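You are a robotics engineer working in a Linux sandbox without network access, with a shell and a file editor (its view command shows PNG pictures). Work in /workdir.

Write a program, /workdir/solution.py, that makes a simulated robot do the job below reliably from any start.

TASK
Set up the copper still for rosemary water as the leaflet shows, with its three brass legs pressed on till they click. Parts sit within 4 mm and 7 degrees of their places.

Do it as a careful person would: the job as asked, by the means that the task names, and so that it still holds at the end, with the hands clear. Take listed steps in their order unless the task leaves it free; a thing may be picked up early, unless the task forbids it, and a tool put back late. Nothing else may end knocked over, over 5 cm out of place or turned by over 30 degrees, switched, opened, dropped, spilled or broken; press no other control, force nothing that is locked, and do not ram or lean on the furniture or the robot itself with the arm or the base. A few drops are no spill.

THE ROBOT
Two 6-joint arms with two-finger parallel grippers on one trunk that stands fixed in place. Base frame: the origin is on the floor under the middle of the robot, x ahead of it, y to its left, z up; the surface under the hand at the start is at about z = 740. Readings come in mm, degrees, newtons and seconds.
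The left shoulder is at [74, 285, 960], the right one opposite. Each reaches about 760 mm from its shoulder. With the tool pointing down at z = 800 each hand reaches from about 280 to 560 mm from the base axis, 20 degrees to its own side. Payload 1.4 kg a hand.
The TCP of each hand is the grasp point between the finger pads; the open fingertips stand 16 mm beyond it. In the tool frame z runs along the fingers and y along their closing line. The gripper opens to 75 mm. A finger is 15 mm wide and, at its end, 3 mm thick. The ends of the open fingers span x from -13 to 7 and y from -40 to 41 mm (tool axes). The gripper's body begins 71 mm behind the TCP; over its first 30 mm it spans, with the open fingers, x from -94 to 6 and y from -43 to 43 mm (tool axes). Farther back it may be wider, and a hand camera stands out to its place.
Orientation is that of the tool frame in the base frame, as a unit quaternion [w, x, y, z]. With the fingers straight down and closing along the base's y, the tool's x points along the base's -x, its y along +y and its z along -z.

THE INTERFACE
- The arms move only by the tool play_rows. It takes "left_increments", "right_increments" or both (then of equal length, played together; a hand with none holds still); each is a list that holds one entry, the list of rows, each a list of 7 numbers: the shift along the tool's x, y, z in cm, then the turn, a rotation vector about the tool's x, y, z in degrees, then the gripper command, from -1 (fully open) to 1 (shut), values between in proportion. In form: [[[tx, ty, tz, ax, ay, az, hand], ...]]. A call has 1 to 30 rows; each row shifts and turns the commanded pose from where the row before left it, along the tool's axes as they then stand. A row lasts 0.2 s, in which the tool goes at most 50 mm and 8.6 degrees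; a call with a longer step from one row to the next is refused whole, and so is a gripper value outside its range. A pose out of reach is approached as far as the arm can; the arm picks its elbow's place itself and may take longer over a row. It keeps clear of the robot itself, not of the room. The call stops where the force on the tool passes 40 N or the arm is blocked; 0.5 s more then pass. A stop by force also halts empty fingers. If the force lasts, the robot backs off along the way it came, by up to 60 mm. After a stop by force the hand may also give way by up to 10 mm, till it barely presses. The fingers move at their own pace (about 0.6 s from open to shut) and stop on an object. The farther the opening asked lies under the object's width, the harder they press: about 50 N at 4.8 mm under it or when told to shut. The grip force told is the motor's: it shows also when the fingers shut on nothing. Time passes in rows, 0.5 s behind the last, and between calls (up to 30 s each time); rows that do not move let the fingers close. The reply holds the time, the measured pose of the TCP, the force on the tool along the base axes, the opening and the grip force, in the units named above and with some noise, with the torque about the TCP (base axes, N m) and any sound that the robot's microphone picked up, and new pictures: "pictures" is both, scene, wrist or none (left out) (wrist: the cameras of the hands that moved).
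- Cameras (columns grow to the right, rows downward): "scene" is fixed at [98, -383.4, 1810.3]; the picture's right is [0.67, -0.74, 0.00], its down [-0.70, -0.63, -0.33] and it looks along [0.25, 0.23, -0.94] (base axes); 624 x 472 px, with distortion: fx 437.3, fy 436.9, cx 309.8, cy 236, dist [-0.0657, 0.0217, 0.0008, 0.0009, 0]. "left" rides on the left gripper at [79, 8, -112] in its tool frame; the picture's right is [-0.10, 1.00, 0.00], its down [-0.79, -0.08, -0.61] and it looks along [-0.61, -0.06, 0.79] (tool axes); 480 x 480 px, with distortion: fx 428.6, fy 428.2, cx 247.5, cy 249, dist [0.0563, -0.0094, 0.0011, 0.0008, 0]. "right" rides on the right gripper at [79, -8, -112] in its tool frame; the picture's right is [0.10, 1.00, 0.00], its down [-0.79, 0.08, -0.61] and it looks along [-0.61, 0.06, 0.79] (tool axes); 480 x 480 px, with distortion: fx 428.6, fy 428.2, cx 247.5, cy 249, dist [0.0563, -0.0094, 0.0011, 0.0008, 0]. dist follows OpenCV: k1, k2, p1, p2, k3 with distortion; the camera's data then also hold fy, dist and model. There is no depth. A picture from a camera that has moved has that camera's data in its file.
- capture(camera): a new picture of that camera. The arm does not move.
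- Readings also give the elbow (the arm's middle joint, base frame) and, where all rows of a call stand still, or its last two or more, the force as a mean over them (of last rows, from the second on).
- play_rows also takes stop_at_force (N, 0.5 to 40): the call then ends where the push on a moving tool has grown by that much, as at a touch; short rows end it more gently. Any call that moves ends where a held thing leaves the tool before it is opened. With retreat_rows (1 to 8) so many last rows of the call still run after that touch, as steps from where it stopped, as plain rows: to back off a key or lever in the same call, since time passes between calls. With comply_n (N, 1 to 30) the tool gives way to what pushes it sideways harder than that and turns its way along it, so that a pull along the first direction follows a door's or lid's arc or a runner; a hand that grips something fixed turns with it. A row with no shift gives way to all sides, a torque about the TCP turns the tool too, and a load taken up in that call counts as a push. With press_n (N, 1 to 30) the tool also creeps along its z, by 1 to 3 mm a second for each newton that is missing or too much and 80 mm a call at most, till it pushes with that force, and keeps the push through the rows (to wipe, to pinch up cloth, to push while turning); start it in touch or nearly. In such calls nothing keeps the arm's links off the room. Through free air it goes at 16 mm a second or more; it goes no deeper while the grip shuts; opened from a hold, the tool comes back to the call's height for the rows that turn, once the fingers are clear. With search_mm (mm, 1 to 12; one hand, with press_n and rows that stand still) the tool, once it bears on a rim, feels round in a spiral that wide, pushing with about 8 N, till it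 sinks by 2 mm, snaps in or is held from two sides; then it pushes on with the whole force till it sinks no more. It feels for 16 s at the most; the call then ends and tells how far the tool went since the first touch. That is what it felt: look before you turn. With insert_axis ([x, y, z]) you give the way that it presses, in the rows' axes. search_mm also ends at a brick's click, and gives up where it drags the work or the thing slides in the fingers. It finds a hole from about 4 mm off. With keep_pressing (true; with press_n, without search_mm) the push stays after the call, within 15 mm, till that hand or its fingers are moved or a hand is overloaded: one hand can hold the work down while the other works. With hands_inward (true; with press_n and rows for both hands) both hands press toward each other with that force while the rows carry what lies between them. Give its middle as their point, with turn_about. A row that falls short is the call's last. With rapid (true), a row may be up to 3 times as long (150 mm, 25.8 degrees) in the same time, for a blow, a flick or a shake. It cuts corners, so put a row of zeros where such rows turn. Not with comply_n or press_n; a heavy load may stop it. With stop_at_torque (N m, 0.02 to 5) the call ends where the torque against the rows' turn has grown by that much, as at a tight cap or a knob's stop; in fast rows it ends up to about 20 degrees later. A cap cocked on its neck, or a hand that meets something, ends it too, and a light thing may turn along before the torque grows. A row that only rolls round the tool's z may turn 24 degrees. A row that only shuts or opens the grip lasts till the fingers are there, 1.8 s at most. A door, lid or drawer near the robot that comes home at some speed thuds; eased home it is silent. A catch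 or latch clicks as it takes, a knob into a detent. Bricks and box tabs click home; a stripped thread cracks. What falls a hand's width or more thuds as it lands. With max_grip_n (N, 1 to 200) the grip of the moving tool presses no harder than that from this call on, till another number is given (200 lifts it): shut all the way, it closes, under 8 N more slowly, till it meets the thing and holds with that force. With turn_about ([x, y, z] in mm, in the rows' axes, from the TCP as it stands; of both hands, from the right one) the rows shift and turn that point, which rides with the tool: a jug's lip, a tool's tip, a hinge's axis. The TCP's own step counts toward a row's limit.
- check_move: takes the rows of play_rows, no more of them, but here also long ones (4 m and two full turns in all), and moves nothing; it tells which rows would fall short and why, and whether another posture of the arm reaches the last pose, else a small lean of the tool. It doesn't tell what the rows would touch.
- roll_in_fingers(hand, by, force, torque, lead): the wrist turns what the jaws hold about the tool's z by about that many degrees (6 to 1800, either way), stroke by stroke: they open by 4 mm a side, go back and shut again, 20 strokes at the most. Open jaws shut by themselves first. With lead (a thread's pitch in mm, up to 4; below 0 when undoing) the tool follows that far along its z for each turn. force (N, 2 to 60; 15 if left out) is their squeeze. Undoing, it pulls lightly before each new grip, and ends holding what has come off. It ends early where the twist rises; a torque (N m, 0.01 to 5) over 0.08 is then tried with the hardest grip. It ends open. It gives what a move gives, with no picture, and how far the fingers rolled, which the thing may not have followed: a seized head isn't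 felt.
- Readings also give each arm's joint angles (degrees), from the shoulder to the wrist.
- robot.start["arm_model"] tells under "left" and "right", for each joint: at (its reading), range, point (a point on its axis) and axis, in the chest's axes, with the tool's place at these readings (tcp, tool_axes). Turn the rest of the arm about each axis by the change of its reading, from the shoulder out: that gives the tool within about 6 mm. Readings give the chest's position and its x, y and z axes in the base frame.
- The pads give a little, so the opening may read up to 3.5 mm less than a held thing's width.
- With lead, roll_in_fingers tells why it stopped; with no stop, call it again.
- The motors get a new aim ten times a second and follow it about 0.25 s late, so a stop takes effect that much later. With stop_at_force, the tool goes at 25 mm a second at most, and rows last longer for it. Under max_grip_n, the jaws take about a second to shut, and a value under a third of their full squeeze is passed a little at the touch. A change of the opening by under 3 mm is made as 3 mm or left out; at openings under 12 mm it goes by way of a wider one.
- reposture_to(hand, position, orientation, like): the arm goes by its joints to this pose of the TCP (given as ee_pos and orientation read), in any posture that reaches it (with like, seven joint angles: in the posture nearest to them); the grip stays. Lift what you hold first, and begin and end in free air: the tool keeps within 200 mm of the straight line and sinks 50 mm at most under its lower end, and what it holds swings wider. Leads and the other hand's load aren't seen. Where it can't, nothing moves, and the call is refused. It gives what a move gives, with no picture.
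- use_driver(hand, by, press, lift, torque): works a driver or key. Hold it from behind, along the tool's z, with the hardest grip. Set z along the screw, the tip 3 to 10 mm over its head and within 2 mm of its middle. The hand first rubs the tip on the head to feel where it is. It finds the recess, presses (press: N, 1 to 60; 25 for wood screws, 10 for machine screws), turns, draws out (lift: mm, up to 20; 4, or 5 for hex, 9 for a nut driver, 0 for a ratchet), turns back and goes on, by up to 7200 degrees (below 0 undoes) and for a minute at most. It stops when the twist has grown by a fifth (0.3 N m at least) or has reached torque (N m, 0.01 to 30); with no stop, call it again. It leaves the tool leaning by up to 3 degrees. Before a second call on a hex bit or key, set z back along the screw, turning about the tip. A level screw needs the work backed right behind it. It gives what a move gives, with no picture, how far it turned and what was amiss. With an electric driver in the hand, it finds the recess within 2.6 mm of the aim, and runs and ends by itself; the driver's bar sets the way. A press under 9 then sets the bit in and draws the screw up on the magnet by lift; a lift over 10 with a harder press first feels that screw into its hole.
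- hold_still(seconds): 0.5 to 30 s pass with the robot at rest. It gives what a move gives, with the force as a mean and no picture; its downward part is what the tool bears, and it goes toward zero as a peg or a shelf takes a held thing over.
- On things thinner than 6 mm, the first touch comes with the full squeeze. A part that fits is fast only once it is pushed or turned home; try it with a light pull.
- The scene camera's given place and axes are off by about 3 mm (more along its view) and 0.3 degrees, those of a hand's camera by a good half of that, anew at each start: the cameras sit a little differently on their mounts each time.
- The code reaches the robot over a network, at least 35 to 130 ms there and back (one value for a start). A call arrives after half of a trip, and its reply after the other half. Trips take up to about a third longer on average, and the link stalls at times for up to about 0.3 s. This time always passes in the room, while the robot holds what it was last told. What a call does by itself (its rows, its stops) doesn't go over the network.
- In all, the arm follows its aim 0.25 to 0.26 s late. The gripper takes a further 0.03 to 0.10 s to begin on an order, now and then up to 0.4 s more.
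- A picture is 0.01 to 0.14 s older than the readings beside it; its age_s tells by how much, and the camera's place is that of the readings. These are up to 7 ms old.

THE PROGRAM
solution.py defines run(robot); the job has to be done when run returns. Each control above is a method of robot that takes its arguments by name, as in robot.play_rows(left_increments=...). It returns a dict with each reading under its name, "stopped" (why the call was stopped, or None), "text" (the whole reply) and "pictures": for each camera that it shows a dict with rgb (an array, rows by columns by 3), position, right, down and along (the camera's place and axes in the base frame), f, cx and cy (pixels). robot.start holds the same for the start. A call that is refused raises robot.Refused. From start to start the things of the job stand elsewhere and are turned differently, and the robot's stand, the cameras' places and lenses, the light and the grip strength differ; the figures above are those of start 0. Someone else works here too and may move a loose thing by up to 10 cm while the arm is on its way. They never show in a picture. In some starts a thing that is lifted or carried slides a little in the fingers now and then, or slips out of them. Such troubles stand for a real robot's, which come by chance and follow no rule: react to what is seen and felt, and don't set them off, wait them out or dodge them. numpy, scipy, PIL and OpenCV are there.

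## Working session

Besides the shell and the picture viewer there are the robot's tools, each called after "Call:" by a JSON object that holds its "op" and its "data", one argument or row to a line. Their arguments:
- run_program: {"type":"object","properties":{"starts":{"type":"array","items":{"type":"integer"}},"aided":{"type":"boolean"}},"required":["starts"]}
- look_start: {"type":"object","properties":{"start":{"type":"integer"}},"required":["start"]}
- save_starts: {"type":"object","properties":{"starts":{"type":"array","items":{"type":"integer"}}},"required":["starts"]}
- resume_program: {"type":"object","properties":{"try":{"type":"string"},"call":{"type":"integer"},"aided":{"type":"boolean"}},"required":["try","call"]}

Start 0 reads:
t: 0.0
left_ee_pos: [273.6, 27.6, 971.7]
left_orientation: [0.008, 0.002, 1.0, -0.003]
left_force: [-0.6, 0.3, -0.1]
left_moment: [0.0, 0.01, -0.01]
left_gripper_width: 75.0
left_finger_force: 0.1
left_joint angles: [46.8, 22.1, 0.0, 79.8, 77.2, 90.5, 46.5]
left_elbow: [141.9, 213.1, 1205.0]
right_ee_pos: [278.5, -272.8, 970.5]
right_orientation: [-0.011, -0.002, 1.0, 0.005]
right_force: [0.3, 0.0, 0.2]
right_moment: [0.03, 0.0, -0.03]
right_gripper_width: 75.0
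right_finger_force: 0.1
right_joint angles: [5.5, -0.6, 0.0, 107.6, 74.3, 89.3, 5.3]
right_elbow: [76.9, -297.9, 1224.0]
chest position: [-0.2, -0.2, 959.9]
chest axes: [[1.0, 0.0, 0.0], [0.0, 1.0, 0.0], [0.0, 0.0, 1.0]]
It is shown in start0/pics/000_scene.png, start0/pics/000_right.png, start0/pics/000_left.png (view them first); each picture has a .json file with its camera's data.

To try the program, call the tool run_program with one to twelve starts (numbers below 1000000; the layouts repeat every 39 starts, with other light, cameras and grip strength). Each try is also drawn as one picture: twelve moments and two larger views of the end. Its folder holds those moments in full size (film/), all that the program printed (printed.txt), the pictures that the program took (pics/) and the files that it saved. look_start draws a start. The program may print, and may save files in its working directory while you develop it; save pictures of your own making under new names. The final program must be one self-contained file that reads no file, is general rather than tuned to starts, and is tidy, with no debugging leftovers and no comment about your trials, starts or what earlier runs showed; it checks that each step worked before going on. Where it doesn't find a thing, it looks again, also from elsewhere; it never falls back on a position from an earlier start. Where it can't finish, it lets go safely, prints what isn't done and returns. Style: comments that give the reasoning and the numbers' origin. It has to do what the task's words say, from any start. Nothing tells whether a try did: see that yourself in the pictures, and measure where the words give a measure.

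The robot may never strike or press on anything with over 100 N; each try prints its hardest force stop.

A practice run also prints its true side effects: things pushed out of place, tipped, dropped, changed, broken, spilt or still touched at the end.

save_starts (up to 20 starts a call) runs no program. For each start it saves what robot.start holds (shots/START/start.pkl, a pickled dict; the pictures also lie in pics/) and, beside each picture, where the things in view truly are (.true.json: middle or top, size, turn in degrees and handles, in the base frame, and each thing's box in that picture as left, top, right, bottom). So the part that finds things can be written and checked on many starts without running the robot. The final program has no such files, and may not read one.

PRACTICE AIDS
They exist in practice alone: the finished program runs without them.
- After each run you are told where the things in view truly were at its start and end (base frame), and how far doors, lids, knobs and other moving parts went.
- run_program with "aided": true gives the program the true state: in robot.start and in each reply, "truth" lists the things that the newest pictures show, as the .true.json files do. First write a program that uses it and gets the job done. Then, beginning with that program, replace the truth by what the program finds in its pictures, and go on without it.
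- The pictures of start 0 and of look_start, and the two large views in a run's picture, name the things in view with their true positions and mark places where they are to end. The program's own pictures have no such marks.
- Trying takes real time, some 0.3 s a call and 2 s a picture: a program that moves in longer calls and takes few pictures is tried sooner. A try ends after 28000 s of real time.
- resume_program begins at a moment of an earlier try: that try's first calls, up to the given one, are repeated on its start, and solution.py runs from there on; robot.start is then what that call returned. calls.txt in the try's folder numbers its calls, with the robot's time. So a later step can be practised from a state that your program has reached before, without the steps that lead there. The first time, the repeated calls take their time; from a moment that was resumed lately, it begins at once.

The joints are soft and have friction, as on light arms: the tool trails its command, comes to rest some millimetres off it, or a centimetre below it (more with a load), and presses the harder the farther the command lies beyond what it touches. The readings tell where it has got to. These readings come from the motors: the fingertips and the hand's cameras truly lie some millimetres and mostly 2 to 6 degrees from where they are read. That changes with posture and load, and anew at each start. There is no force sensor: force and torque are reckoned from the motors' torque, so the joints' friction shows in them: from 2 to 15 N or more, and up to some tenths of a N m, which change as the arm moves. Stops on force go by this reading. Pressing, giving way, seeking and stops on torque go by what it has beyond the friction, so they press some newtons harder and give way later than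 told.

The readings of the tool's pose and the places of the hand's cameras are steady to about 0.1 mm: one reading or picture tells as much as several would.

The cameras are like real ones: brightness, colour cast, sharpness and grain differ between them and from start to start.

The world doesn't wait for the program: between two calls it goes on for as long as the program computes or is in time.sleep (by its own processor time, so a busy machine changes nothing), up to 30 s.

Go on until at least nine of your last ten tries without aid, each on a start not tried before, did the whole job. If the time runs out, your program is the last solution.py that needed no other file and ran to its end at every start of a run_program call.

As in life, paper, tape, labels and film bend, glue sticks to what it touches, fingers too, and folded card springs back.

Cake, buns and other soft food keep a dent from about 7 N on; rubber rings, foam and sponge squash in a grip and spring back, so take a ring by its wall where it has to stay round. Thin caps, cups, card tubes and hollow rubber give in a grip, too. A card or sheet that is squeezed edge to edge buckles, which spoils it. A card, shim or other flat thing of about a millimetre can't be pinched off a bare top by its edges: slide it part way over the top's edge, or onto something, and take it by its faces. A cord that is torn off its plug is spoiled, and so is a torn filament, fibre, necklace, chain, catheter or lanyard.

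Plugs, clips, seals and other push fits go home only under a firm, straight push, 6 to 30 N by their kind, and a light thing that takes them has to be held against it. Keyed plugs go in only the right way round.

```bash
cd /workdir; ls -laR . | head -50; cat start0/pics/*.json; nproc; free -g; python3 -c "import cv2, scipy, numpy; print(cv2.__version__, scipy.__version__, numpy.__version__)"
```

```text
.:
total 16
drwxr-xr-x  4 agent agent 4096 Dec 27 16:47 .
drwxr-xr-x 22 root  root  4096 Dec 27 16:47 ..
drwxr-xr-x  2 agent agent 4096 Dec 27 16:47 pics
drwxr-xr-x  3 agent agent 4096 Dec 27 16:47 start0

./pics:
total 8
drwxr-xr-x 2 agent agent 4096 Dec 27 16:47 .
drwxr-xr-x 4 agent agent 4096 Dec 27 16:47 ..

./start0:
total 12
drwxr-xr-x 3 agent agent 4096 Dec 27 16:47 .
drwxr-xr-x 4 agent agent 4096 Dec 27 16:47 ..
drwxr-xr-x 2 agent agent 4096 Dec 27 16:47 pics

./start0/pics:
total 980
drwxr-xr-x 2 agent agent   4096 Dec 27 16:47 .
drwxr-xr-x 3 agent agent   4096 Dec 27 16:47 ..
-rw-r--r-- 1 agent agent    274 Jan  1  1970 000_left.json
-rw-r--r-- 1 agent agent 272233 Jan  1  1970 000_left.png
-rw-r--r-- 1 agent agent    275 Jan  1  1970 000_right.json
-rw-r--r-- 1 agent agent 282144 Jan  1  1970 000_right.png
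-rw-r--r-- 1 agent agent    274 Jan  1  1970 000_scene.json
-rw-r--r-- 1 agent agent 423924 Jan  1  1970 000_scene.png
{"position": [193.3, 36.0, 1083.6], "right": [0.103, 0.9947, -0.0025], "down": [0.7765, -0.0789, 0.6251], "along": [0.6216, -0.0664, -0.7806], "f": 428.6, "cx": 247.5, "cy": 249.0, "fy": 428.2, "dist": [0.0563, -0.0094, 0.0011, 0.0008, 0], "model": "radial", "age_s": 0.038}{"position": [202.5, -281.3, 1086.2], "right": [-0.1007, 0.9948, 0.0123], "down": [0.8009, 0.0737, 0.5943], "along": [0.5903, 0.0697, -0.8042], "f": 428.6, "cx": 247.5, "cy": 249.0, "fy": 428.2, "dist": [0.0563, -0.0094, 0.0011, 0.0008, 0], "model": "radial", "age_s": 0.025}{"position": [98.0, -383.4, 1810.3], "right": [0.6738, -0.7389, 0.0], "down": [-0.6962, -0.6349, -0.3349], "along": [0.2475, 0.2257, -0.9422], "f": 437.3, "cx": 309.8, "cy": 236.0, "fy": 436.9, "dist": [-0.0657, 0.0217, 0.0008, 0.0009, 0], "model": "radial", "age_s": 0.041}2
               total        used        free      shared  buff/cache   available
Mem:               3           0           3           0           0           3
Swap:              0           0           0
4.12.0 1.16.1 2.3.5
```

View /workdir/start0/pics/000_scene.png

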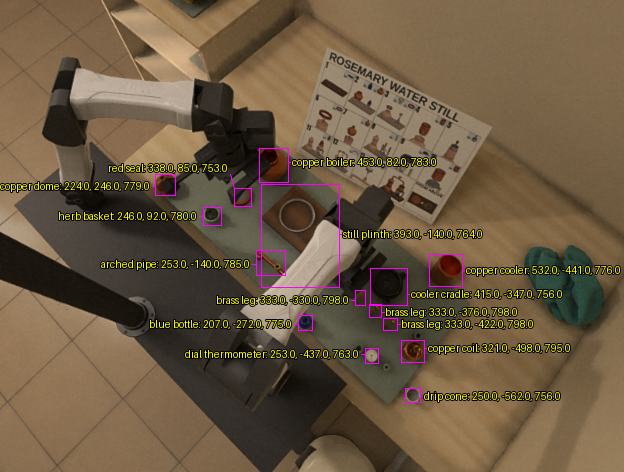

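View /workdir/start0/pics/000_right.png

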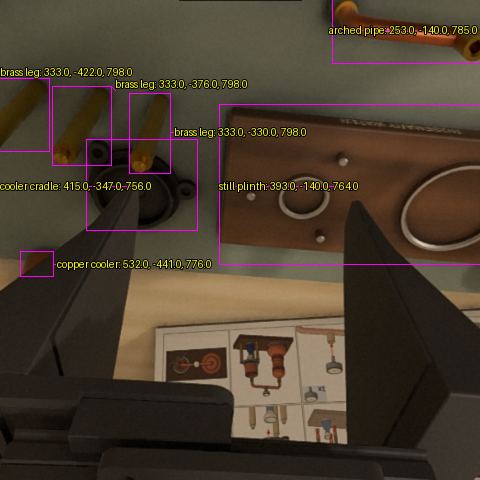

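View /workdir/start0/pics/000_left.png

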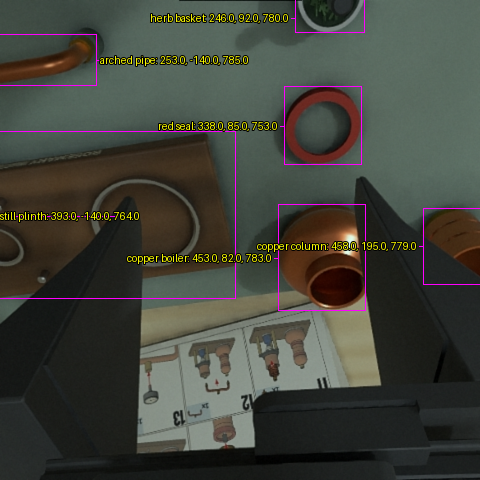

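Call:
{"op": "save_starts", "data": {
  "starts": [0,1,2,3,4,5,6,7,8,9,10,11,12,13,14,15,16,17,18,19]
}}

```text
shots/0: start.pkl, pics/000_scene.true.json, pics/000_right.true.json, pics/000_left.true.json
shots/1: start.pkl, pics/000_scene.true.json, pics/000_right.true.json, pics/000_left.true.json
shots/2: start.pkl, pics/000_scene.true.json, pics/000_right.true.json, pics/000_left.true.json
shots/3: start.pkl, pics/000_scene.true.json, pics/000_right.true.json, pics/000_left.true.json
shots/4: start.pkl, pics/000_scene.true.json, pics/000_right.true.json, pics/000_left.true.json
shots/5: start.pkl, pics/000_scene.true.json, pics/000_right.true.json, pics/000_left.true.json
shots/6: start.pkl, pics/000_scene.true.json, pics/000_right.true.json, pics/000_left.true.json
shots/7: start.pkl, pics/000_scene.true.json, pics/000_right.true.json, pics/000_left.true.json
shots/8: start.pkl, pics/000_scene.true.json, pics/000_right.true.json, pics/000_left.true.json
shots/9: start.pkl, pics/000_scene.true.json, pics/000_right.true.json, pics/000_left.true.json
shots/10: start.pkl, pics/000_scene.true.json, pics/000_right.true.json, pics/000_left.true.json
shots/11: start.pkl, pics/000_scene.true.json, pics/000_right.true.json, pics/000_left.true.json
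shots/12: start.pkl, pics/000_scene.true.json, pics/000_right.true.json, pics/000_left.true.json
shots/13: start.pkl, pics/000_scene.true.json, pics/000_right.true.json, pics/000_left.true.json
shots/14: start.pkl, pics/000_scene.true.json, pics/000_right.true.json, pics/000_left.true.json
shots/15: start.pkl, pics/000_scene.true.json, pics/000_right.true.json, pics/000_left.true.json
shots/16: start.pkl, pics/000_scene.true.json, pics/000_right.true.json, pics/000_left.true.json
shots/17: start.pkl, pics/000_scene.true.json, pics/000_right.true.json, pics/000_left.true.json
shots/18: start.pkl, pics/000_scene.true.json, pics/000_right.true.json, pics/000_left.true.json
shots/19: start.pkl, pics/000_scene.true.json, pics/000_right.true.json, pics/000_left.true.json
```

Call:
{"op": "save_starts", "data": {
  "starts": [20,21,22,23,24,25,26,27,28,29,30,31,32,33,34,35,36,37,38]
}}

```text
shots/20: start.pkl, pics/000_scene.true.json, pics/000_right.true.json, pics/000_left.true.json
shots/21: start.pkl, pics/000_scene.true.json, pics/000_right.true.json, pics/000_left.true.json
shots/22: start.pkl, pics/000_scene.true.json, pics/000_right.true.json, pics/000_left.true.json
shots/23: start.pkl, pics/000_scene.true.json, pics/000_right.true.json, pics/000_left.true.json
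shots/24: start.pkl, pics/000_scene.true.json, pics/000_right.true.json, pics/000_left.true.json
shots/25: start.pkl, pics/000_scene.true.json, pics/000_right.true.json, pics/000_left.true.json
shots/26: start.pkl, pics/000_scene.true.json, pics/000_right.true.json, pics/000_left.true.json
shots/27: start.pkl, pics/000_scene.true.json, pics/000_right.true.json, pics/000_left.true.json
shots/28: start.pkl, pics/000_scene.true.json, pics/000_right.true.json, pics/000_left.true.json
shots/29: start.pkl, pics/000_scene.true.json, pics/000_right.true.json, pics/000_left.true.json
shots/30: start.pkl, pics/000_scene.true.json, pics/000_right.true.json, pics/000_left.true.json
shots/31: start.pkl, pics/000_scene.true.json, pics/000_right.true.json, pics/000_left.true.json
shots/32: start.pkl, pics/000_scene.true.json, pics/000_right.true.json, pics/000_left.true.json
shots/33: start.pkl, pics/000_scene.true.json, pics/000_right.true.json, pics/000_left.true.json
shots/34: start.pkl, pics/000_scene.true.json, pics/000_right.true.json, pics/000_left.true.json
shots/35: start.pkl, pics/000_scene.true.json, pics/000_right.true.json, pics/000_left.true.json
shots/36: start.pkl, pics/000_scene.true.json, pics/000_right.true.json, pics/000_left.true.json
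shots/37: start.pkl, pics/000_scene.true.json, pics/000_right.true.json, pics/000_left.true.json
shots/38: start.pkl, pics/000_scene.true.json, pics/000_right.true.json, pics/000_left.true.json
```

```bash
cd /workdir; ls -la shots/0 shots/0/pics; cat shots/0/pics/000_scene.true.json; echo; python3 -c "
import pickle,pprint
d=pickle.load(open('shots/0/start.pkl','rb'))
for k,v in d.items():
    if k=='pictures':
        for c,p in v.items(): print(c,{a:(b if a!='rgb' else b.shape) for a,b in p.items()})
    else: print(k, v)
"
```

```text
shots/0:
total 2232
drwxr-xr-x  3 agent agent    4096 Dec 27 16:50 .
drwxr-xr-x 41 agent agent    4096 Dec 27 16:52 ..
drwxr-xr-x  2 agent agent    4096 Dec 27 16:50 pics
-rw-r--r--  1 agent agent 2270954 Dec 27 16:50 start.pkl

shots/0/pics:
total 992
drwxr-xr-x 2 agent agent   4096 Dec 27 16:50 .
drwxr-xr-x 3 agent agent   4096 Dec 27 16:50 ..
-rw-r--r-- 1 agent agent    274 Jan  1  1970 000_left.json
-rw-r--r-- 1 agent agent 277290 Jan  1  1970 000_left.png
-rw-r--r-- 1 agent agent   2464 Jan  1  1970 000_left.true.json
-rw-r--r-- 1 agent agent    275 Jan  1  1970 000_right.json
-rw-r--r-- 1 agent agent 286333 Jan  1  1970 000_right.png
-rw-r--r-- 1 agent agent   2490 Jan  1  1970 000_right.true.json
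-rw-r--r-- 1 agent agent    274 Jan  1  1970 000_scene.json
-rw-r--r-- 1 agent agent 415752 Jan  1  1970 000_scene.png
-rw-r--r-- 1 agent agent   2733 Jan  1  1970 000_scene.true.json
{"time_s": 0.0, "things": [{"name": "still plinth", "centre": [393.0, -140.0, 764.0], "size": [270.0, 130.0, 32.0], "yaw": -90.0, "tilt": 0, "foot_top_z": [748.0, 780.0], "box": [261, 184, 339, 287]}, {"name": "copper boiler", "centre": [453.0, 82.0, 783.0], "size": [96.0, 96.0, 70.0], "yaw": -90.0, "tilt": 0, "foot_top_z": [748.0, 818.0], "box": [259, 148, 288, 182]}, {"name": "red seal", "centre": [338.0, 85.0, 753.0], "size": [58.0, 58.0, 11.0], "yaw": -90.0, "tilt": 0, "foot_top_z": [748.0, 759.0], "box": [234, 188, 251, 206]}, {"name": "copper column", "centre": [458.0, 195.0, 779.0], "size": [50.0, 50.0, 62.0], "yaw": -90.0, "tilt": 0, "foot_top_z": [748.0, 810.0]}, {"name": "herb basket", "centre": [246.0, 92.0, 780.0], "size": [41.0, 41.0, 64.0], "yaw": -90.0, "tilt": 0, "foot_top_z": [748.0, 812.0], "box": [203, 207, 221, 225]}, {"name": "copper dome", "centre": [224.0, 246.0, 779.0], "size": [58.0, 58.0, 62.0], "yaw": 71.0, "tilt": 0, "foot_top_z": [748.0, 810.0], "box": [155, 174, 175, 195]}, {"name": "blue bottle", "centre": [207.0, -272.0, 775.0], "size": [34.0, 34.0, 54.0], "yaw": 179.0, "tilt": 0, "foot_top_z": [748.0, 802.0], "box": [298, 315, 312, 330]}, {"name": "drip cone", "centre": [250.0, -562.0, 756.0], "size": [32.0, 30.0, 33.0], "yaw": -133.0, "tilt": 0, "foot_top_z": [740.0, 773.0], "box": [405, 388, 420, 402]}, {"name": "cooler cradle", "centre": [415.0, -347.0, 756.0], "size": [96.0, 97.0, 17.0], "yaw": 98.0, "tilt": 0, "foot_top_z": [748.0, 765.0], "box": [370, 268, 407, 305]}, {"name": "copper cooler", "centre": [532.0, -441.0, 776.0], "size": [60.0, 60.0, 60.0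], "yaw": 40.0, "tilt": 13, "foot_top_z": [737.0, 814.0], "box": [429, 254, 462, 286]}, {"name": "copper coil", "centre": [321.0, -498.0, 795.0], "size": [44.0, 42.0, 93.0], "yaw": -16.0, "tilt": 0, "foot_top_z": [748.0, 841.0], "box": [401, 340, 424, 362]}, {"name": "arched pipe", "centre": [253.0, -140.0, 785.0], "size": [149.0, 15.0, 68.0], "yaw": -90.0, "tilt": 0, "foot_top_z": [751.0, 819.0], "box": [256, 250, 285, 275]}, {"name": "dial thermometer", "centre": [253.0, -437.0, 763.0], "size": [30.0, 30.0, 30.0], "yaw": 12.0, "tilt": 0, "foot_top_z": [748.0, 778.0], "box": [365, 348, 378, 363]}, {"name": "brass leg", "centre": [333.0, -330.0, 798.0], "size": [14.0, 14.0, 101.0], "yaw": -90.0, "tilt": 0, "foot_top_z": [748.0, 849.0], "box": [355, 290, 365, 305]}, {"name": "brass leg", "centre": [333.0, -376.0, 798.0], "size": [14.0, 14.0, 101.0], "yaw": -90.0, "tilt": 0, "foot_top_z": [748.0, 849.0], "box": [369, 304, 381, 317]}, {"name": "brass leg", "centre": [333.0, -422.0, 798.0], "size": [14.0, 14.0, 101.0], "yaw": -90.0, "tilt": 0, "foot_top_z": [748.0, 849.0], "box": [383, 318, 397, 330]}]}
stopped None
text t: 0.0
left_ee_pos: [273.6, 27.6, 971.7]
left_orientation: [0.008, 0.002, 1.0, -0.003]
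left_force: [-0.6, 0.3, -0.1]
left_moment: [0.0, 0.01, -0.01]
left_gripper_width: 75.0
left_finger_force: 0.1
left_joint angles: [46.8, 22.1, 0.0, 79.8, 77.2, 90.5, 46.5]
left_elbow: [141.9, 213.1, 1205.0]
right_ee_pos: [278.5, -272.8, 970.5]
right_orientation: [-0.011, -0.002, 1.0, 0.005]
right_force: [0.3, 0.0, 0.2]
right_moment: [0.03, 0.0, -0.03]
right_gripper_width: 75.0
right_finger_force: 0.1
right_joint angles: [5.5, -0.6, 0.0, 107.6, 74.3, 89.3, 5.3]
right_elbow: [76.9, -297.9, 1224.0]
chest position: [-0.2, -0.2, 959.9]
chest axes: [[1.0, 0.0, 0.0], [0.0, 1.0, 0.0], [0.0, 0.0, 1.0]]
t 0.0
left_ee_pos [273.6, 27.6, 971.7]
left_orientation [0.008, 0.002, 1.0, -0.003]
left_force [-0.6, 0.3, -0.1]
left_moment [0.0, 0.01, -0.01]
left_gripper_width 75.0
left_finger_force 0.1
left_joint angles [46.8, 22.1, 0.0, 79.8, 77.2, 90.5, 46.5]
left_elbow [141.9, 213.1, 1205.0]
right_ee_pos [278.5, -272.8, 970.5]
right_orientation [-0.011, -0.002, 1.0, 0.005]
right_force [0.3, 0.0, 0.2]
right_moment [0.03, 0.0, -0.03]
right_gripper_width 75.0
right_finger_force 0.1
right_joint angles [5.5, -0.6, 0.0, 107.6, 74.3, 89.3, 5.3]
right_elbow [76.9, -297.9, 1224.0]
chest position [-0.2, -0.2, 959.9]
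chest axes [[1.0, 0.0, 0.0], [0.0, 1.0, 0.0], [0.0, 0.0, 1.0]]
scene {'position': array([  98. , -383.4, 1810.3]), 'right': array([ 0.6738, -0.7389,  0.    ]), 'down': array([-0.6962, -0.6349, -0.3349]), 'along': array([ 0.2475,  0.2257, -0.9422]), 'f': 437.3, 'cx': 309.8, 'cy': 236.0, 'fy': 436.9, 'dist': array([-0.0657,  0.0217,  0.0008,  0.0009,  0.    ]), 'model': 'radial', 'age_s': 0.041, 'rgb': (472, 624, 3)}
right {'position': array([ 202.5, -281.3, 1086.2]), 'right': array([-0.1007,  0.9948,  0.0123]), 'down': array([0.8009, 0.0737, 0.5943]), 'along': array([ 0.5903,  0.0697, -0.8042]), 'f': 428.6, 'cx': 247.5, 'cy': 249.0, 'fy': 428.2, 'dist': array([ 0.0563, -0.0094,  0.0011,  0.0008,  0.    ]), 'model': 'radial', 'age_s': 0.025, 'rgb': (480, 480, 3)}
left {'position': array([ 193.3,   36. , 1083.6]), 'right': array([ 0.103 ,  0.9947, -0.0025]), 'down': array([ 0.7765, -0.0789,  0.6251]), 'along': array([ 0.6216, -0.0664, -0.7806]), 'f': 428.6, 'cx': 247.5, 'cy': 249.0, 'fy': 428.2, 'dist': array([ 0.0563, -0.0094,  0.0011,  0.0008,  0.    ]), 'model': 'radial', 'age_s': 0.038, 'rgb': (480, 480, 3)}
arm_model {'left': {'at': [46.84, 22.14, 0.0, 79.77, 77.24, 90.5, 46.53], 'range': [[-148.0, 173.0], [-88.0, 118.0], [0.0, 0.0], [2.0, 175.0], [-88.0, 88.0], [2.0, 178.0], [-118.0, 118.0]], 'point': [[60.0, 300.0, -40.9], [73.7, 285.4, 0.0], [73.7, 285.4, 0.0], [141.7, 212.8, 244.5], [314.2, 28.9, 252.7], [342.0, -0.7, 179.2], [315.5, 28.0, 143.4]], 'axis': [[0.0, 0.0, -1.0], [0.7294, 0.6841, 0.0], [0.0, 0.0, 0.0], [0.7294, 0.6841, 0.0], [0.7294, 0.6841, 0.0], [0.684, -0.7293, 0.0147], [-0.0164, 0.0047, 0.9999]], 'slides': [False, False, False, False, False, False, False], 'tcp': [273.7, 27.6, 11.7], 'tool_axes': [[-0.9999, 0.0052, -0.0165], [0.0052, 1.0, -0.0046],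 [0.0164, -0.0047, -0.9999]]}, 'right': {'at': [5.54, -0.58, 0.0, 107.58, 74.25, 89.32, 5.32], 'range': [[-148.0, 173.0], [-88.0, 118.0], [0.0, 0.0], [2.0, 175.0], [-88.0, 88.0], [2.0, 178.0], [-118.0, 118.0]], 'point': [[60.0, -300.0, -40.9], [79.9, -298.0, 0.0], [79.9, -298.0, 0.0], [77.2, -298.3, 264.0], [327.9, -274.0, 249.7], [365.6, -270.4, 174.9], [325.5, -273.8, 140.5]], 'axis': [[0.0, 0.0, 1.0], [-0.0965, 0.9953, 0.0], [0.0, 0.0, 0.0], [-0.0965, 0.9953, 0.0], [-0.0965, 0.9953, 0.0], [-0.9951, -0.0965, 0.0219], [-0.0229, 0.0098, -0.9997]], 'slides': [False, False, False, False, False, False, False], 'tcp': [278.5, -272.7, 10.5], 'tool_axes': [[-0.9997, -0.0038, 0.0229], [-0.0036, 0.9999, 0.0099], [-0.0229, 0.0098, -0.9997]]}}
```

```bash
cd /workdir; mkdir -p v; python3 -c "
from PIL import Image
for g in range(4):
    ims=[Image.open(f'shots/{i}/pics/000_scene.png') for i in range(g*10,min(39,g*10+10))]
    W=Image.new('RGB',(624*3,472*4))
    for k,im in enumerate(ims): W.paste(im,((k%3)*624,(k//3)*472))
    W.save(f'v/m{g}.png')
"
```

```text
(no output)
```

View /workdir/v/m0.png

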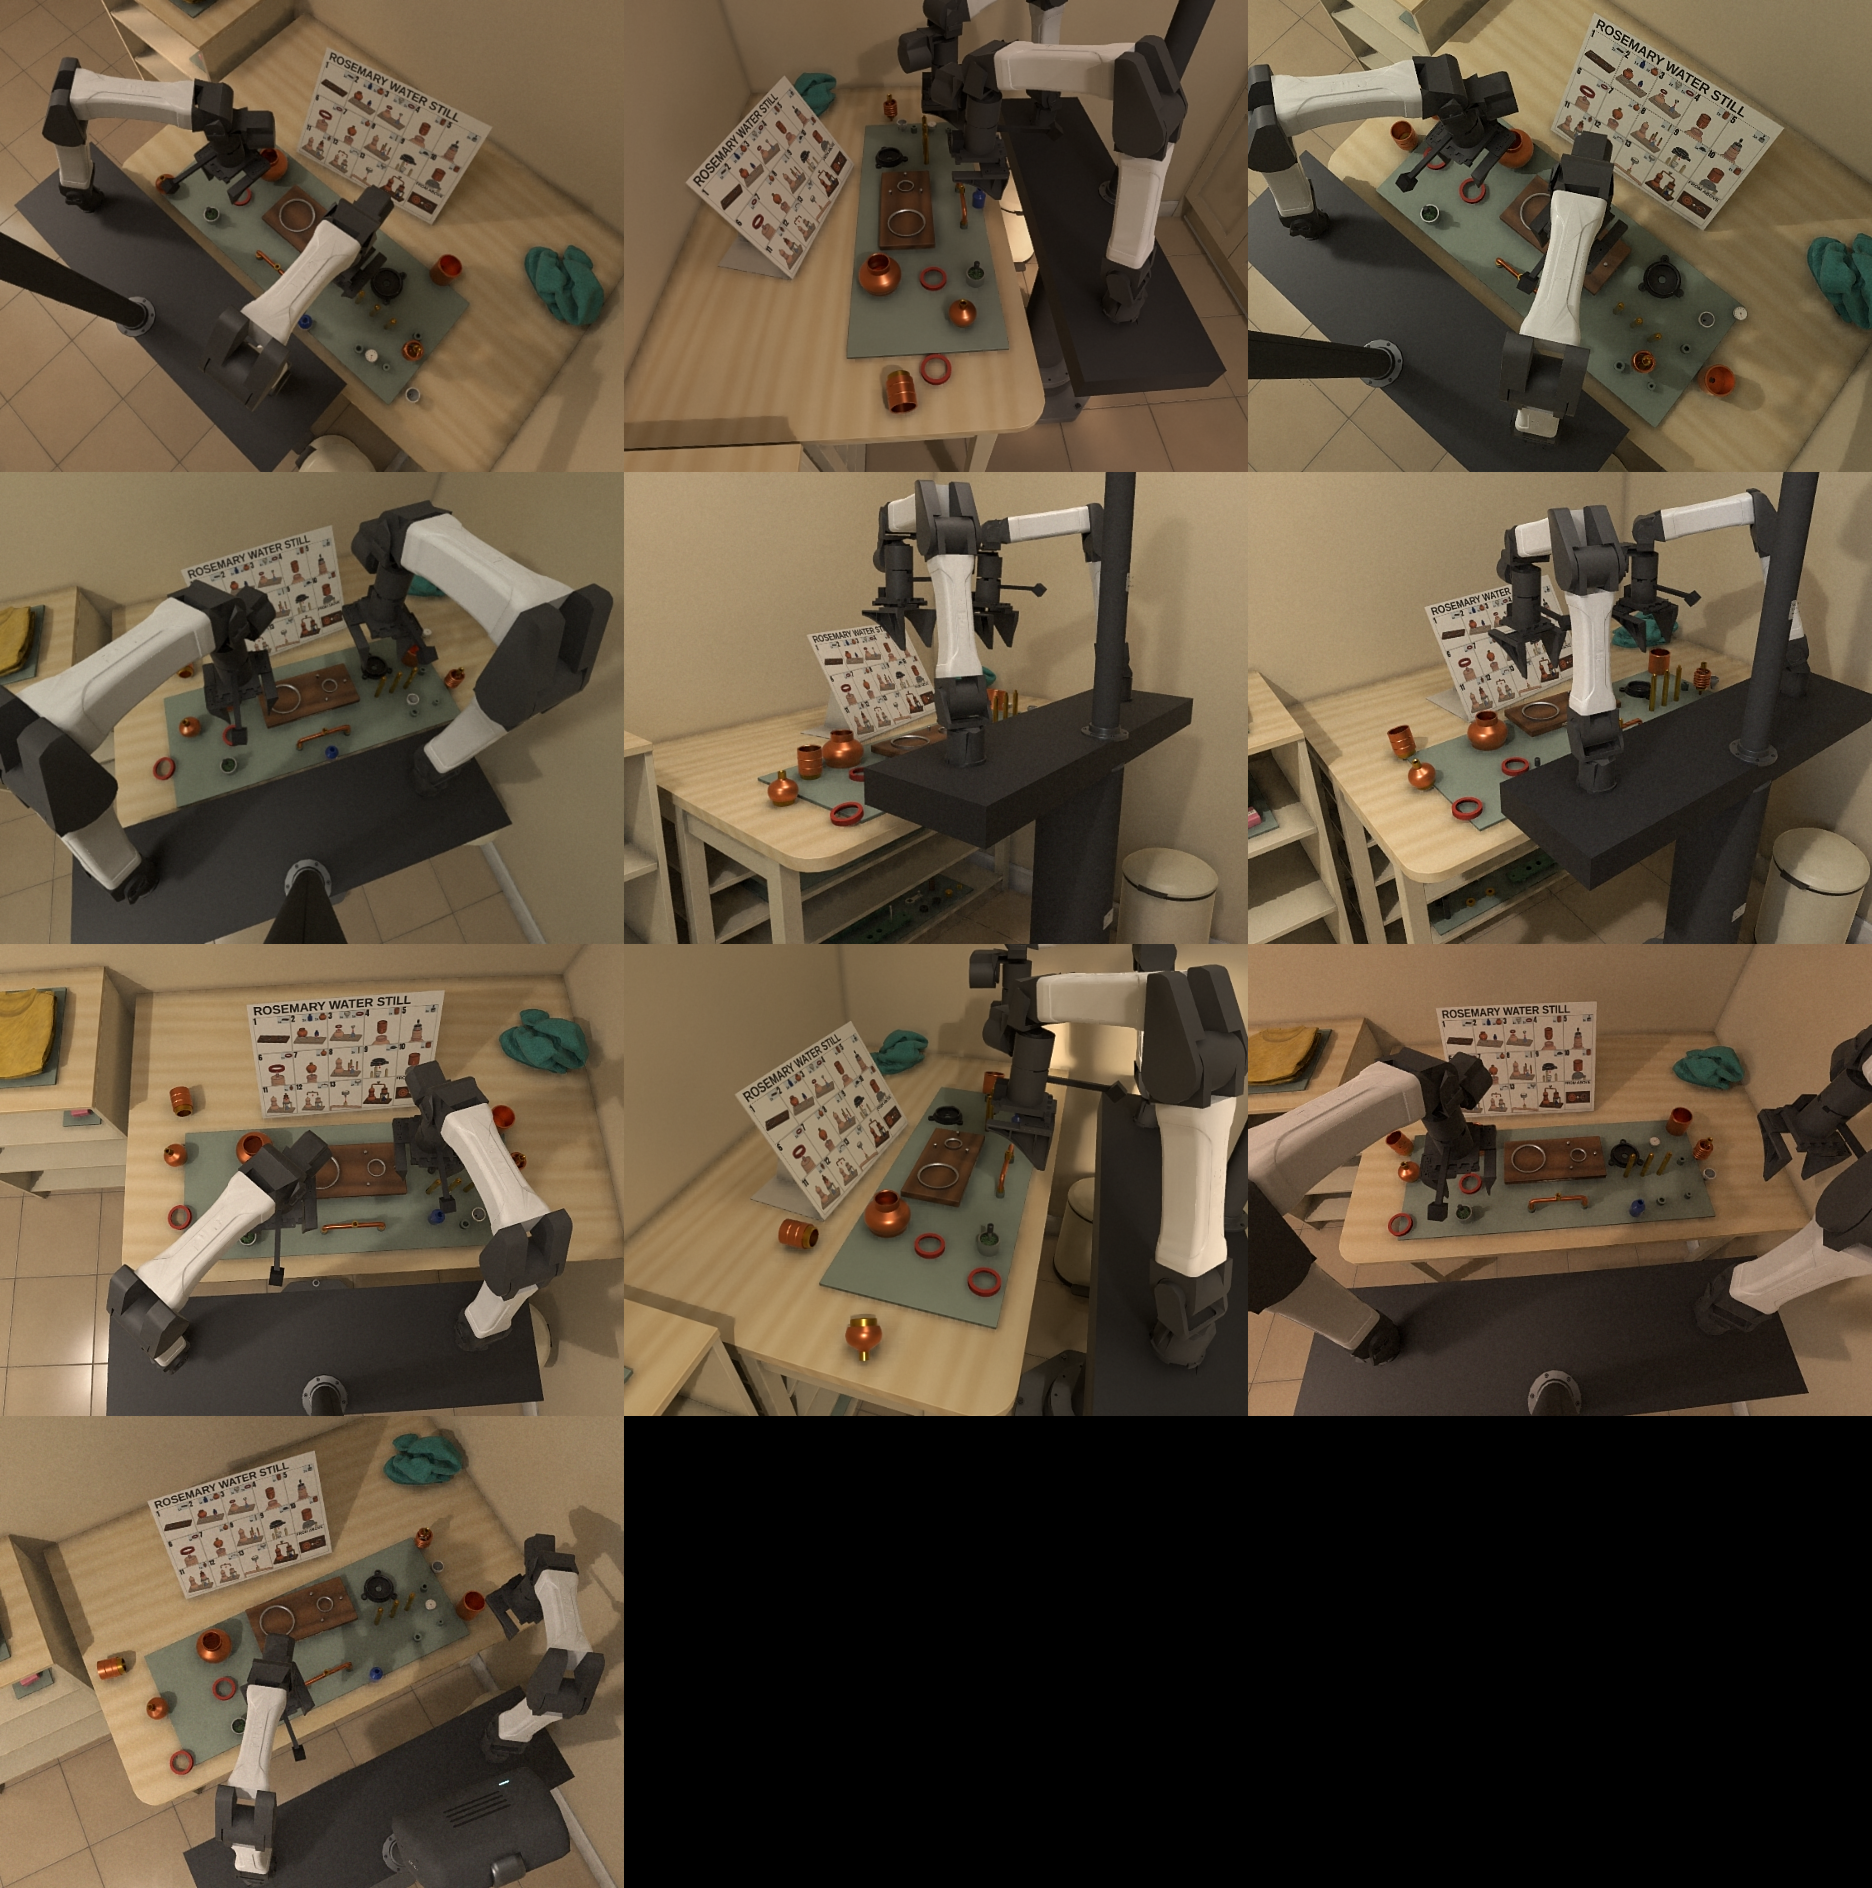

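```bash
cd /workdir; python3 -c "
import json
for i in range(39):
    d=json.load(open(f'shots/{i}/pics/000_scene.true.json'))
    print(i,' '.join(f\"{t['name'].split()[-1][:4]}({t['centre'][0]:.0f},{t['centre'][1]:.0f},{t['foot_top_z'][0]:.0f}|{t['yaw']:.0f}{'T%d'%t['tilt'] if t['tilt'] else ''})\" for t in d['things']))
"
```

```text
0 plin(393,-140,748|-90) boil(453,82,748|-90) seal(338,85,748|-90) colu(458,195,748|-90) bask(246,92,748|-90) dome(224,246,748|71) bott(207,-272,748|179) cone(250,-562,740|-133) crad(415,-347,748|98) cool(532,-441,737|40T13) coil(321,-498,748|-16) pipe(253,-140,751|-90) ther(253,-437,748|12) leg(333,-330,748|-90) leg(333,-376,748|-90) leg(333,-422,748|-90)
1 plin(443,-90,748|-90) boil(503,132,748|-90) seal(388,135,748|-90) colu(461,390,733|8T90) bask(296,142,748|-90) seal(395,344,740|118) dome(335,238,748|-28) bott(257,-100,748|-63) cone(449,-448,748|-136) crad(492,-315,748|-70) coil(485,-519,740|29) pipe(303,-90,751|-90) ther(358,-436,748|-81) leg(383,-280,748|-90) leg(383,-326,748|-90) leg(383,-372,748|-90)
2 plin(393,-90,748|-90) boil(469,126,748|-69) seal(338,135,748|-90) colu(333,337,740|8) bask(236,164,748|-100) seal(345,254,748|-42) dome(437,327,735|106T16) cone(435,-435,748|-119) crad(450,-322,748|-90) cool(350,-523,740|148) coil(281,-383,748|90) pipe(253,-90,751|-90) ther(491,-483,748|31) leg(333,-280,748|-90) leg(333,-326,748|-90) leg(333,-372,748|-90)
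3 plin(393,-140,748|-90) boil(453,82,748|-90) seal(338,85,748|-90) colu(598,183,730|-89T90) bask(255,111,748|-23) seal(305,278,740|3T10) dome(389,190,748|-63) bott(206,-144,748|126) cone(279,-409,748|44) crad(430,-362,748|-2) cool(419,-482,748|28) coil(299,-548,740|26) pipe(253,-140,751|-90) ther(487,-571,740|-4) leg(333,-330,748|-90) leg(333,-376,748|-90)
4 plin(393,10,748|-90) boil(453,232,748|-90) seal(354,263,748|-154) colu(435,335,748|-173) seal(229,416,740|2T14) dome(379,442,740|69) bott(274,-190,748|151) cone(360,-407,740|-45) crad(484,-212,748|179) cool(491,-404,739|2T13) pipe(253,10,751|-90) ther(427,-374,748|179) leg(333,-180,748|-90) leg(333,-226,748|-90) leg(333,-272,748|-90) boar(358,10,740|-90)
5 plin(460,55,748|-94) boil(453,282,748|-90) seal(323,295,748|35) colu(530,456,736|-116T15) bask(246,292,748|-90) seal(259,450,748|-150) dome(395,478,735|71T15) cone(330,-369,740|-63) crad(423,-182,748|167) cool(492,-323,748|89) coil(316,-299,748|123) pipe(253,60,751|-90) leg(333,-130,748|-90) leg(333,-176,748|-90) leg(333,-222,748|-90) boar(358,60,740|-90)
6 plin(443,-90,748|-90) boil(503,132,748|-90) seal(413,164,748|180) colu(644,316,735|102T90) bask(295,155,748|-27) seal(352,318,740|-3T13) dome(503,329,737|-175T15) bott(317,-287,748|100) cone(316,-383,748|2) crad(484,-308,748|36) cool(545,-467,748|42) coil(430,-480,748|-137) pipe(303,-90,751|-90) leg(383,-280,748|-90) leg(383,-326,748|-90) leg(383,-372,748|-90)
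7 plin(493,-140,748|-90) boil(553,82,748|-90) seal(454,120,748|-94) colu(700,175,735|-90T90) bask(346,92,748|-90) seal(336,177,748|-169) dome(490,352,715|-109T125) bott(360,-358,748|-146) crad(550,-372,748|-90) cool(460,-550,736|-52T15) pipe(353,-140,751|-90) ther(300,-414,748|0) leg(433,-330,748|-90) leg(433,-376,748|-90) leg(433,-422,748|-90) boar(458,-140,740|-90)
8 plin(493,-40,748|-90) boil(566,167,748|165) seal(438,185,748|-90) colu(568,382,737|161T13) bask(346,192,748|-90) seal(335,354,748|-132) dome(477,345,748|173) bott(327,-235,748|159) cone(409,-449,740|177) crad(503,-239,748|-4) cool(583,-410,748|104) coil(476,-445,740|-55) pipe(353,-40,751|-90) ther(520,-323,748|106) leg(433,-230,748|-90) leg(433,-276,748|-90)
9 plin(587,-60,748|-95) boil(603,182,748|-90) seal(493,205,748|27) colu(668,443,730|-12T90) bask(384,208,748|-18) seal(368,375,738|-34T10) dome(516,377,736|-76T17) bott(354,-157,748|86) cone(548,-450,740|173) crad(574,-284,748|-25) cool(409,-468,739|-165T9) coil(632,-450,740|146) pipe(403,-40,751|-90) ther(458,-375,748|-21) leg(483,-230,748|-90) leg(483,-276,748|-90)
10 plin(530,50,748|-74) boil(553,282,748|-90) seal(438,285,748|-90) colu(600,426,748|-95) bask(346,292,748|-90) seal(356,467,737|-149T13) dome(485,529,713|-150T124) bott(347,-149,748|-52) cone(303,-296,748|-170) crad(517,-179,748|170) cool(581,-289,748|-96) coil(470,-321,748|-54) pipe(353,60,751|-90) ther(611,-371,740|76) leg(433,-130,748|-90) leg(433,-176,748|-90)
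11 plin(393,10,748|-90) boil(476,219,748|-5) seal(335,271,748|109) colu(513,334,748|17) bask(255,258,748|75) seal(316,394,748|141) dome(479,440,740|119) crad(442,-243,748|-179) cool(407,-370,748|140) coil(225,-402,740|99) pipe(253,10,751|-90) ther(495,-397,740|73) leg(333,-180,748|-90) leg(333,-226,748|-90) leg(333,-272,748|-90) boar(358,10,740|-90)
12 plin(393,-90,748|-90) boil(453,132,748|-90) seal(338,135,748|-90) colu(472,336,740|-67) bask(246,142,748|-90) seal(344,265,748|-58) dome(229,333,740|126) bott(203,-274,748|55) cone(248,-355,751|-90) crad(473,-304,748|83) cool(309,-524,740|-140) coil(270,-422,748|-178) pipe(253,-90,751|-90) ther(206,-499,740|-166) leg(333,-280,748|-90) leg(333,-326,748|-90)
13 plin(493,-40,748|-90) boil(553,182,748|-90) seal(438,185,748|-90) colu(617,341,748|-50) bask(369,202,748|-118) seal(409,298,748|73) dome(419,394,740|160) bott(305,29,748|-74) cone(405,-385,748|-1) crad(531,-252,748|-107) cool(498,-473,740|1) coil(394,-452,740|-161) pipe(353,-40,751|-90) ther(501,-348,748|132) leg(433,-230,748|-90) leg(433,-276,748|-90)
14 plin(493,-90,748|-90) boil(553,132,748|-90) seal(438,135,748|-90) colu(562,292,748|-103) bask(357,160,748|8) seal(324,244,748|-54) dome(453,402,713|9T125) bott(259,-319,737|90T90) cone(387,-364,748|-72) crad(525,-316,748|-42) cool(380,-519,739|-80T9) coil(614,-468,748|173) pipe(353,-90,751|-90) ther(466,-516,740|-143) leg(433,-280,748|-90) leg(433,-326,748|-90)
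15 plin(493,-40,748|-90) boil(553,182,748|-90) seal(438,185,748|-90) colu(574,353,748|-179) bask(346,192,748|-90) seal(393,290,748|164) dome(490,315,748|164) bott(323,-221,748|-180) cone(334,-468,740|-66) crad(589,-277,748|-92) cool(616,-426,748|158) coil(541,-470,740|176) pipe(353,-40,751|-90) ther(484,-403,748|156) leg(433,-230,748|-90) leg(433,-276,748|-90)
16 plin(496,-88,748|-90) boil(556,134,748|-90) seal(441,169,748|-118) colu(555,292,748|52) bask(349,144,748|-90) seal(455,334,739|73T9) dome(306,240,748|77) bott(302,-155,748|-21) cone(308,-475,748|117) crad(545,-354,748|-93) cool(608,-465,748|174) coil(328,-364,748|-36) pipe(356,-88,751|-90) ther(414,-416,748|109) leg(437,-278,748|-90) leg(437,-324,748|-90)
17 plin(393,60,748|-90) boil(453,282,748|-90) seal(332,311,748|-48) bask(246,292,748|-90) seal(195,408,740|-2T15) dome(303,487,740|45) bott(218,-121,748|114) cone(280,-276,748|-57) crad(450,-172,748|-90) cool(476,-333,748|86) coil(201,-335,748|116) pipe(253,60,751|-90) ther(355,-344,740|-81) leg(333,-130,748|-90) leg(333,-176,748|-90) leg(333,-222,748|-90)
18 plin(443,-90,748|-90) boil(503,132,748|-90) seal(388,135,748|-90) colu(399,343,740|167) bask(296,142,748|-90) seal(271,256,748|117) dome(513,271,748|-136) bott(264,-262,748|164) cone(338,-466,748|145) crad(500,-322,748|-90) cool(558,-443,748|-47) coil(462,-466,748|116) pipe(303,-90,751|-90) ther(275,-416,748|56) leg(383,-280,748|-90) leg(383,-326,748|-90)
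19 plin(443,-40,748|-90) boil(503,182,748|-90) seal(388,185,748|-90) bask(296,192,748|-90) seal(560,321,748|-62) dome(449,299,748|170) bott(251,-263,748|4) cone(339,-410,748|149) crad(500,-272,748|-90) cool(533,-451,737|141T14) coil(398,-455,740|80) pipe(303,-40,751|-90) ther(318,-467,740|-123) leg(383,-230,748|-90) leg(383,-276,748|-90) leg(383,-322,748|-90)
20 plin(443,-40,748|-90) boil(522,175,748|5) seal(388,185,748|-90) colu(471,382,738|95T13) bask(296,192,748|-90) seal(577,355,738|-28T9) dome(266,382,737|-94T13) bott(260,-180,748|-45) cone(290,-453,740|153) crad(475,-270,748|13) cool(555,-428,748|-81) coil(466,-367,748|-166) pipe(303,-40,751|-90) ther(467,-444,740|-18) leg(383,-230,748|-90) leg(383,-276,748|-90)
21 plin(443,-40,748|-90) boil(527,175,748|163) seal(388,185,748|-90) colu(416,383,738|85T13) bask(296,192,748|-90) seal(408,272,748|73) dome(510,293,748|144) bott(268,-182,748|43) cone(267,-337,748|175) crad(521,-276,748|-145) cool(496,-470,740|81) coil(362,-408,748|-16) pipe(303,-40,751|-90) ther(278,-428,748|17) leg(383,-230,748|-90) leg(383,-276,748|-90)
22 plin(393,-90,748|-90) boil(453,132,748|-90) seal(338,135,748|-90) colu(490,300,748|156) bask(246,142,748|-90) seal(256,282,748|-99) dome(389,238,748|-152) bott(207,-129,748|116) cone(304,-444,748|-131) crad(450,-322,748|-90) cool(481,-464,748|131) coil(223,-516,740|-97) pipe(253,-90,751|-90) ther(345,-523,740|81) leg(333,-280,748|-90) leg(333,-326,748|-90)
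23 plin(443,10,748|-90) boil(503,232,748|-90) seal(388,235,748|-90) colu(338,439,740|8) bask(296,242,748|-90) seal(283,323,748|116) dome(421,394,748|66) bott(250,29,748|85) cone(358,-389,748|87) crad(483,-231,748|53) cool(580,-408,739|39T10) coil(462,-373,742|157T90) pipe(303,10,751|-90) ther(244,-381,740|148) leg(383,-180,748|-90) leg(383,-226,748|-90)
24 plin(393,-40,748|-90) boil(453,182,748|-90) seal(338,185,748|-90) colu(513,374,736|9T15) bask(246,192,748|-90) seal(209,276,748|-22) dome(391,378,734|145T16) bott(282,-284,748|-145) cone(319,-389,748|60) crad(450,-272,748|-90) cool(466,-432,748|-61) coil(286,-462,740|165) pipe(253,-40,751|-90) ther(204,-430,748|-47) leg(333,-230,748|-90) leg(333,-276,748|-90)
25 plin(443,60,748|-90) boil(503,282,748|-90) seal(388,285,748|-90) colu(466,429,748|-108) bask(276,307,748|-6) seal(278,417,748|55) dome(367,492,740|85) bott(211,79,735|94T90) cone(307,-255,748|70) crad(469,-177,748|59) cool(535,-315,748|-179) pipe(303,60,751|-90) ther(315,-331,748|-5) leg(383,-130,748|-90) leg(383,-176,748|-90) leg(383,-222,748|-90)
26 plin(443,-40,748|-90) boil(503,182,748|-90) seal(388,185,748|-90) colu(428,393,740|-48) bask(268,209,748|-153) seal(440,295,748|-20) dome(324,387,740|-171) bott(326,-245,748|-89) cone(271,-367,748|145) crad(476,-259,748|82) cool(537,-378,748|44) coil(442,-380,748|-117) pipe(303,-40,751|-90) ther(350,-376,748|-130) leg(383,-230,748|-90) leg(383,-276,748|-90)
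27 plin(443,10,748|-90) boil(503,232,748|-90) seal(370,257,748|-147) colu(405,491,736|-5T90) bask(296,242,748|-90) seal(301,394,748|-142) dome(562,417,734|-167T17) bott(269,-101,748|95) cone(324,-419,740|-106) crad(520,-237,748|109) cool(479,-374,748|151) coil(262,-397,740|66) pipe(303,10,751|-90) ther(377,-320,742|-122T90) leg(383,-180,748|-90) leg(383,-226,748|-90)
28 plin(493,-140,748|-90) boil(553,82,748|-90) seal(420,87,748|92) colu(571,287,740|-130) bask(341,118,748|94) seal(305,193,748|-75) dome(470,259,748|-7) bott(317,-256,748|-179) cone(325,-468,748|-141) crad(520,-376,748|-24) cool(558,-490,748|-90) coil(611,-561,740|101) pipe(353,-140,751|-90) ther(443,-529,748|35) leg(433,-330,748|-90) leg(433,-376,748|-90)
29 plin(393,-90,748|-90) boil(453,132,748|-90) seal(331,151,748|-30) colu(497,230,748|110) bask(246,142,748|-90) seal(487,342,740|4) dome(281,330,735|39T14) bott(234,-274,748|-124) cone(225,-373,748|-124) crad(450,-322,748|-90) cool(469,-485,748|-89) coil(320,-472,748|-74) pipe(253,-90,751|-90) leg(333,-280,748|-90) leg(333,-326,748|-90) leg(333,-372,748|-90)
30 plin(551,-28,748|87) boil(553,182,748|-90) seal(449,204,748|-116) colu(694,303,730|90T90) bask(346,192,748|-90) seal(336,350,748|24) dome(478,321,748|41) bott(329,-147,748|-95) cone(393,-368,748|-69) crad(559,-283,748|89) cool(458,-463,739|-8T10) coil(300,-369,748|-92) pipe(353,-40,751|-90) ther(578,-470,740|50) leg(433,-230,748|-90) leg(433,-276,748|-90)
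31 plin(443,-140,748|-90) boil(503,82,748|-90) seal(360,104,748|132) colu(574,338,735|-15T90) bask(279,91,748|90) seal(304,275,739|97T11) dome(393,289,740|69) bott(327,-350,748|-54) cone(357,-568,740|102) crad(500,-372,748|-90) cool(483,-565,739|5T9) coil(565,-474,748|-111) pipe(303,-140,751|-90) ther(265,-561,740|-4) leg(383,-330,748|-90) leg(383,-376,748|-90)
32 plin(458,-31,748|86) boil(553,182,748|-90) seal(438,185,748|-90) colu(580,279,748|-62) bask(346,192,748|-90) seal(390,270,748|-52) dome(404,389,740|67) bott(301,-53,748|145) cone(290,-400,740|-71) crad(526,-287,748|-97) cool(547,-475,740|170) coil(361,-365,748|71) pipe(353,-40,751|-90) ther(388,-458,740|-126) leg(433,-230,748|-90) leg(433,-276,748|-90)
33 plin(425,-82,748|-109) boil(453,132,748|-90) seal(338,135,748|-90) colu(490,393,737|180T90) bask(228,144,748|176) seal(210,292,738|118T14) dome(363,245,748|-90) bott(200,-101,748|-21) cone(275,-500,740|56) crad(450,-322,748|-90) cool(512,-439,748|13) coil(380,-471,748|-128) pipe(253,-90,751|-90) ther(210,-381,748|-114) leg(333,-280,748|-90) leg(333,-326,748|-90)
34 plin(481,58,748|-82) boil(503,282,748|-90) seal(388,285,748|-90) colu(388,526,735|2T90) bask(296,292,748|-90) seal(295,366,748|-29) dome(539,490,740|-54) bott(251,-135,748|-146) cone(426,-369,740|142) crad(500,-172,748|-90) cool(548,-293,748|-155) coil(240,-208,740|113) pipe(303,60,751|-90) ther(351,-370,740|25) leg(383,-130,748|-90) leg(383,-176,748|-90)
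35 plin(435,70,748|-86) boil(453,282,748|-90) seal(338,285,748|-90) colu(310,484,740|43) bask(264,324,748|-47) seal(268,395,748|-90) dome(419,479,736|108T15) bott(206,-6,748|143) cone(302,-220,734|136T66) crad(450,-172,748|-90) cool(500,-372,740|179) coil(301,-293,739|172T89) pipe(253,60,751|-90) ther(422,-340,729|-24T35) leg(333,-130,748|-90) leg(333,-176,748|-90)
36 plin(393,-90,748|-90) boil(453,132,748|-90) seal(317,161,748|163) colu(599,260,735|-88T90) seal(379,345,740|-84) dome(242,420,713|-117T125) bott(222,31,748|93) cone(527,-466,740|-66) crad(450,-322,748|-90) cool(457,-470,748|82) coil(362,-518,740|101) pipe(253,-90,751|-90) ther(306,-455,748|-123) leg(333,-280,748|-90) leg(333,-326,748|-90) leg(333,-372,748|-90)
37 plin(606,-47,748|95) boil(603,182,748|-90) seal(488,185,748|-90) colu(649,391,740|-9) bask(396,192,748|-90) seal(461,381,739|75T9) dome(351,299,748|170) bott(373,-202,748|-108) cone(359,-306,748|131) crad(584,-272,748|112) cool(661,-471,738|128T8) coil(531,-451,740|68) pipe(403,-40,751|-90) ther(416,-436,748|-101) leg(483,-230,748|-90) leg(483,-276,748|-90)
38 plin(430,-97,748|106) boil(503,132,748|-90) seal(388,135,748|-90) colu(347,341,740|-62) bask(301,159,748|-131) seal(563,312,739|35T10) dome(466,331,737|7T14) bott(276,-309,748|68) cone(482,-515,740|50) crad(504,-338,748|166) cool(564,-456,748|-108) coil(336,-554,731|-6T90) pipe(303,-90,751|-90) leg(383,-280,748|-90) leg(383,-326,748|-90) leg(383,-372,748|-90)
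```

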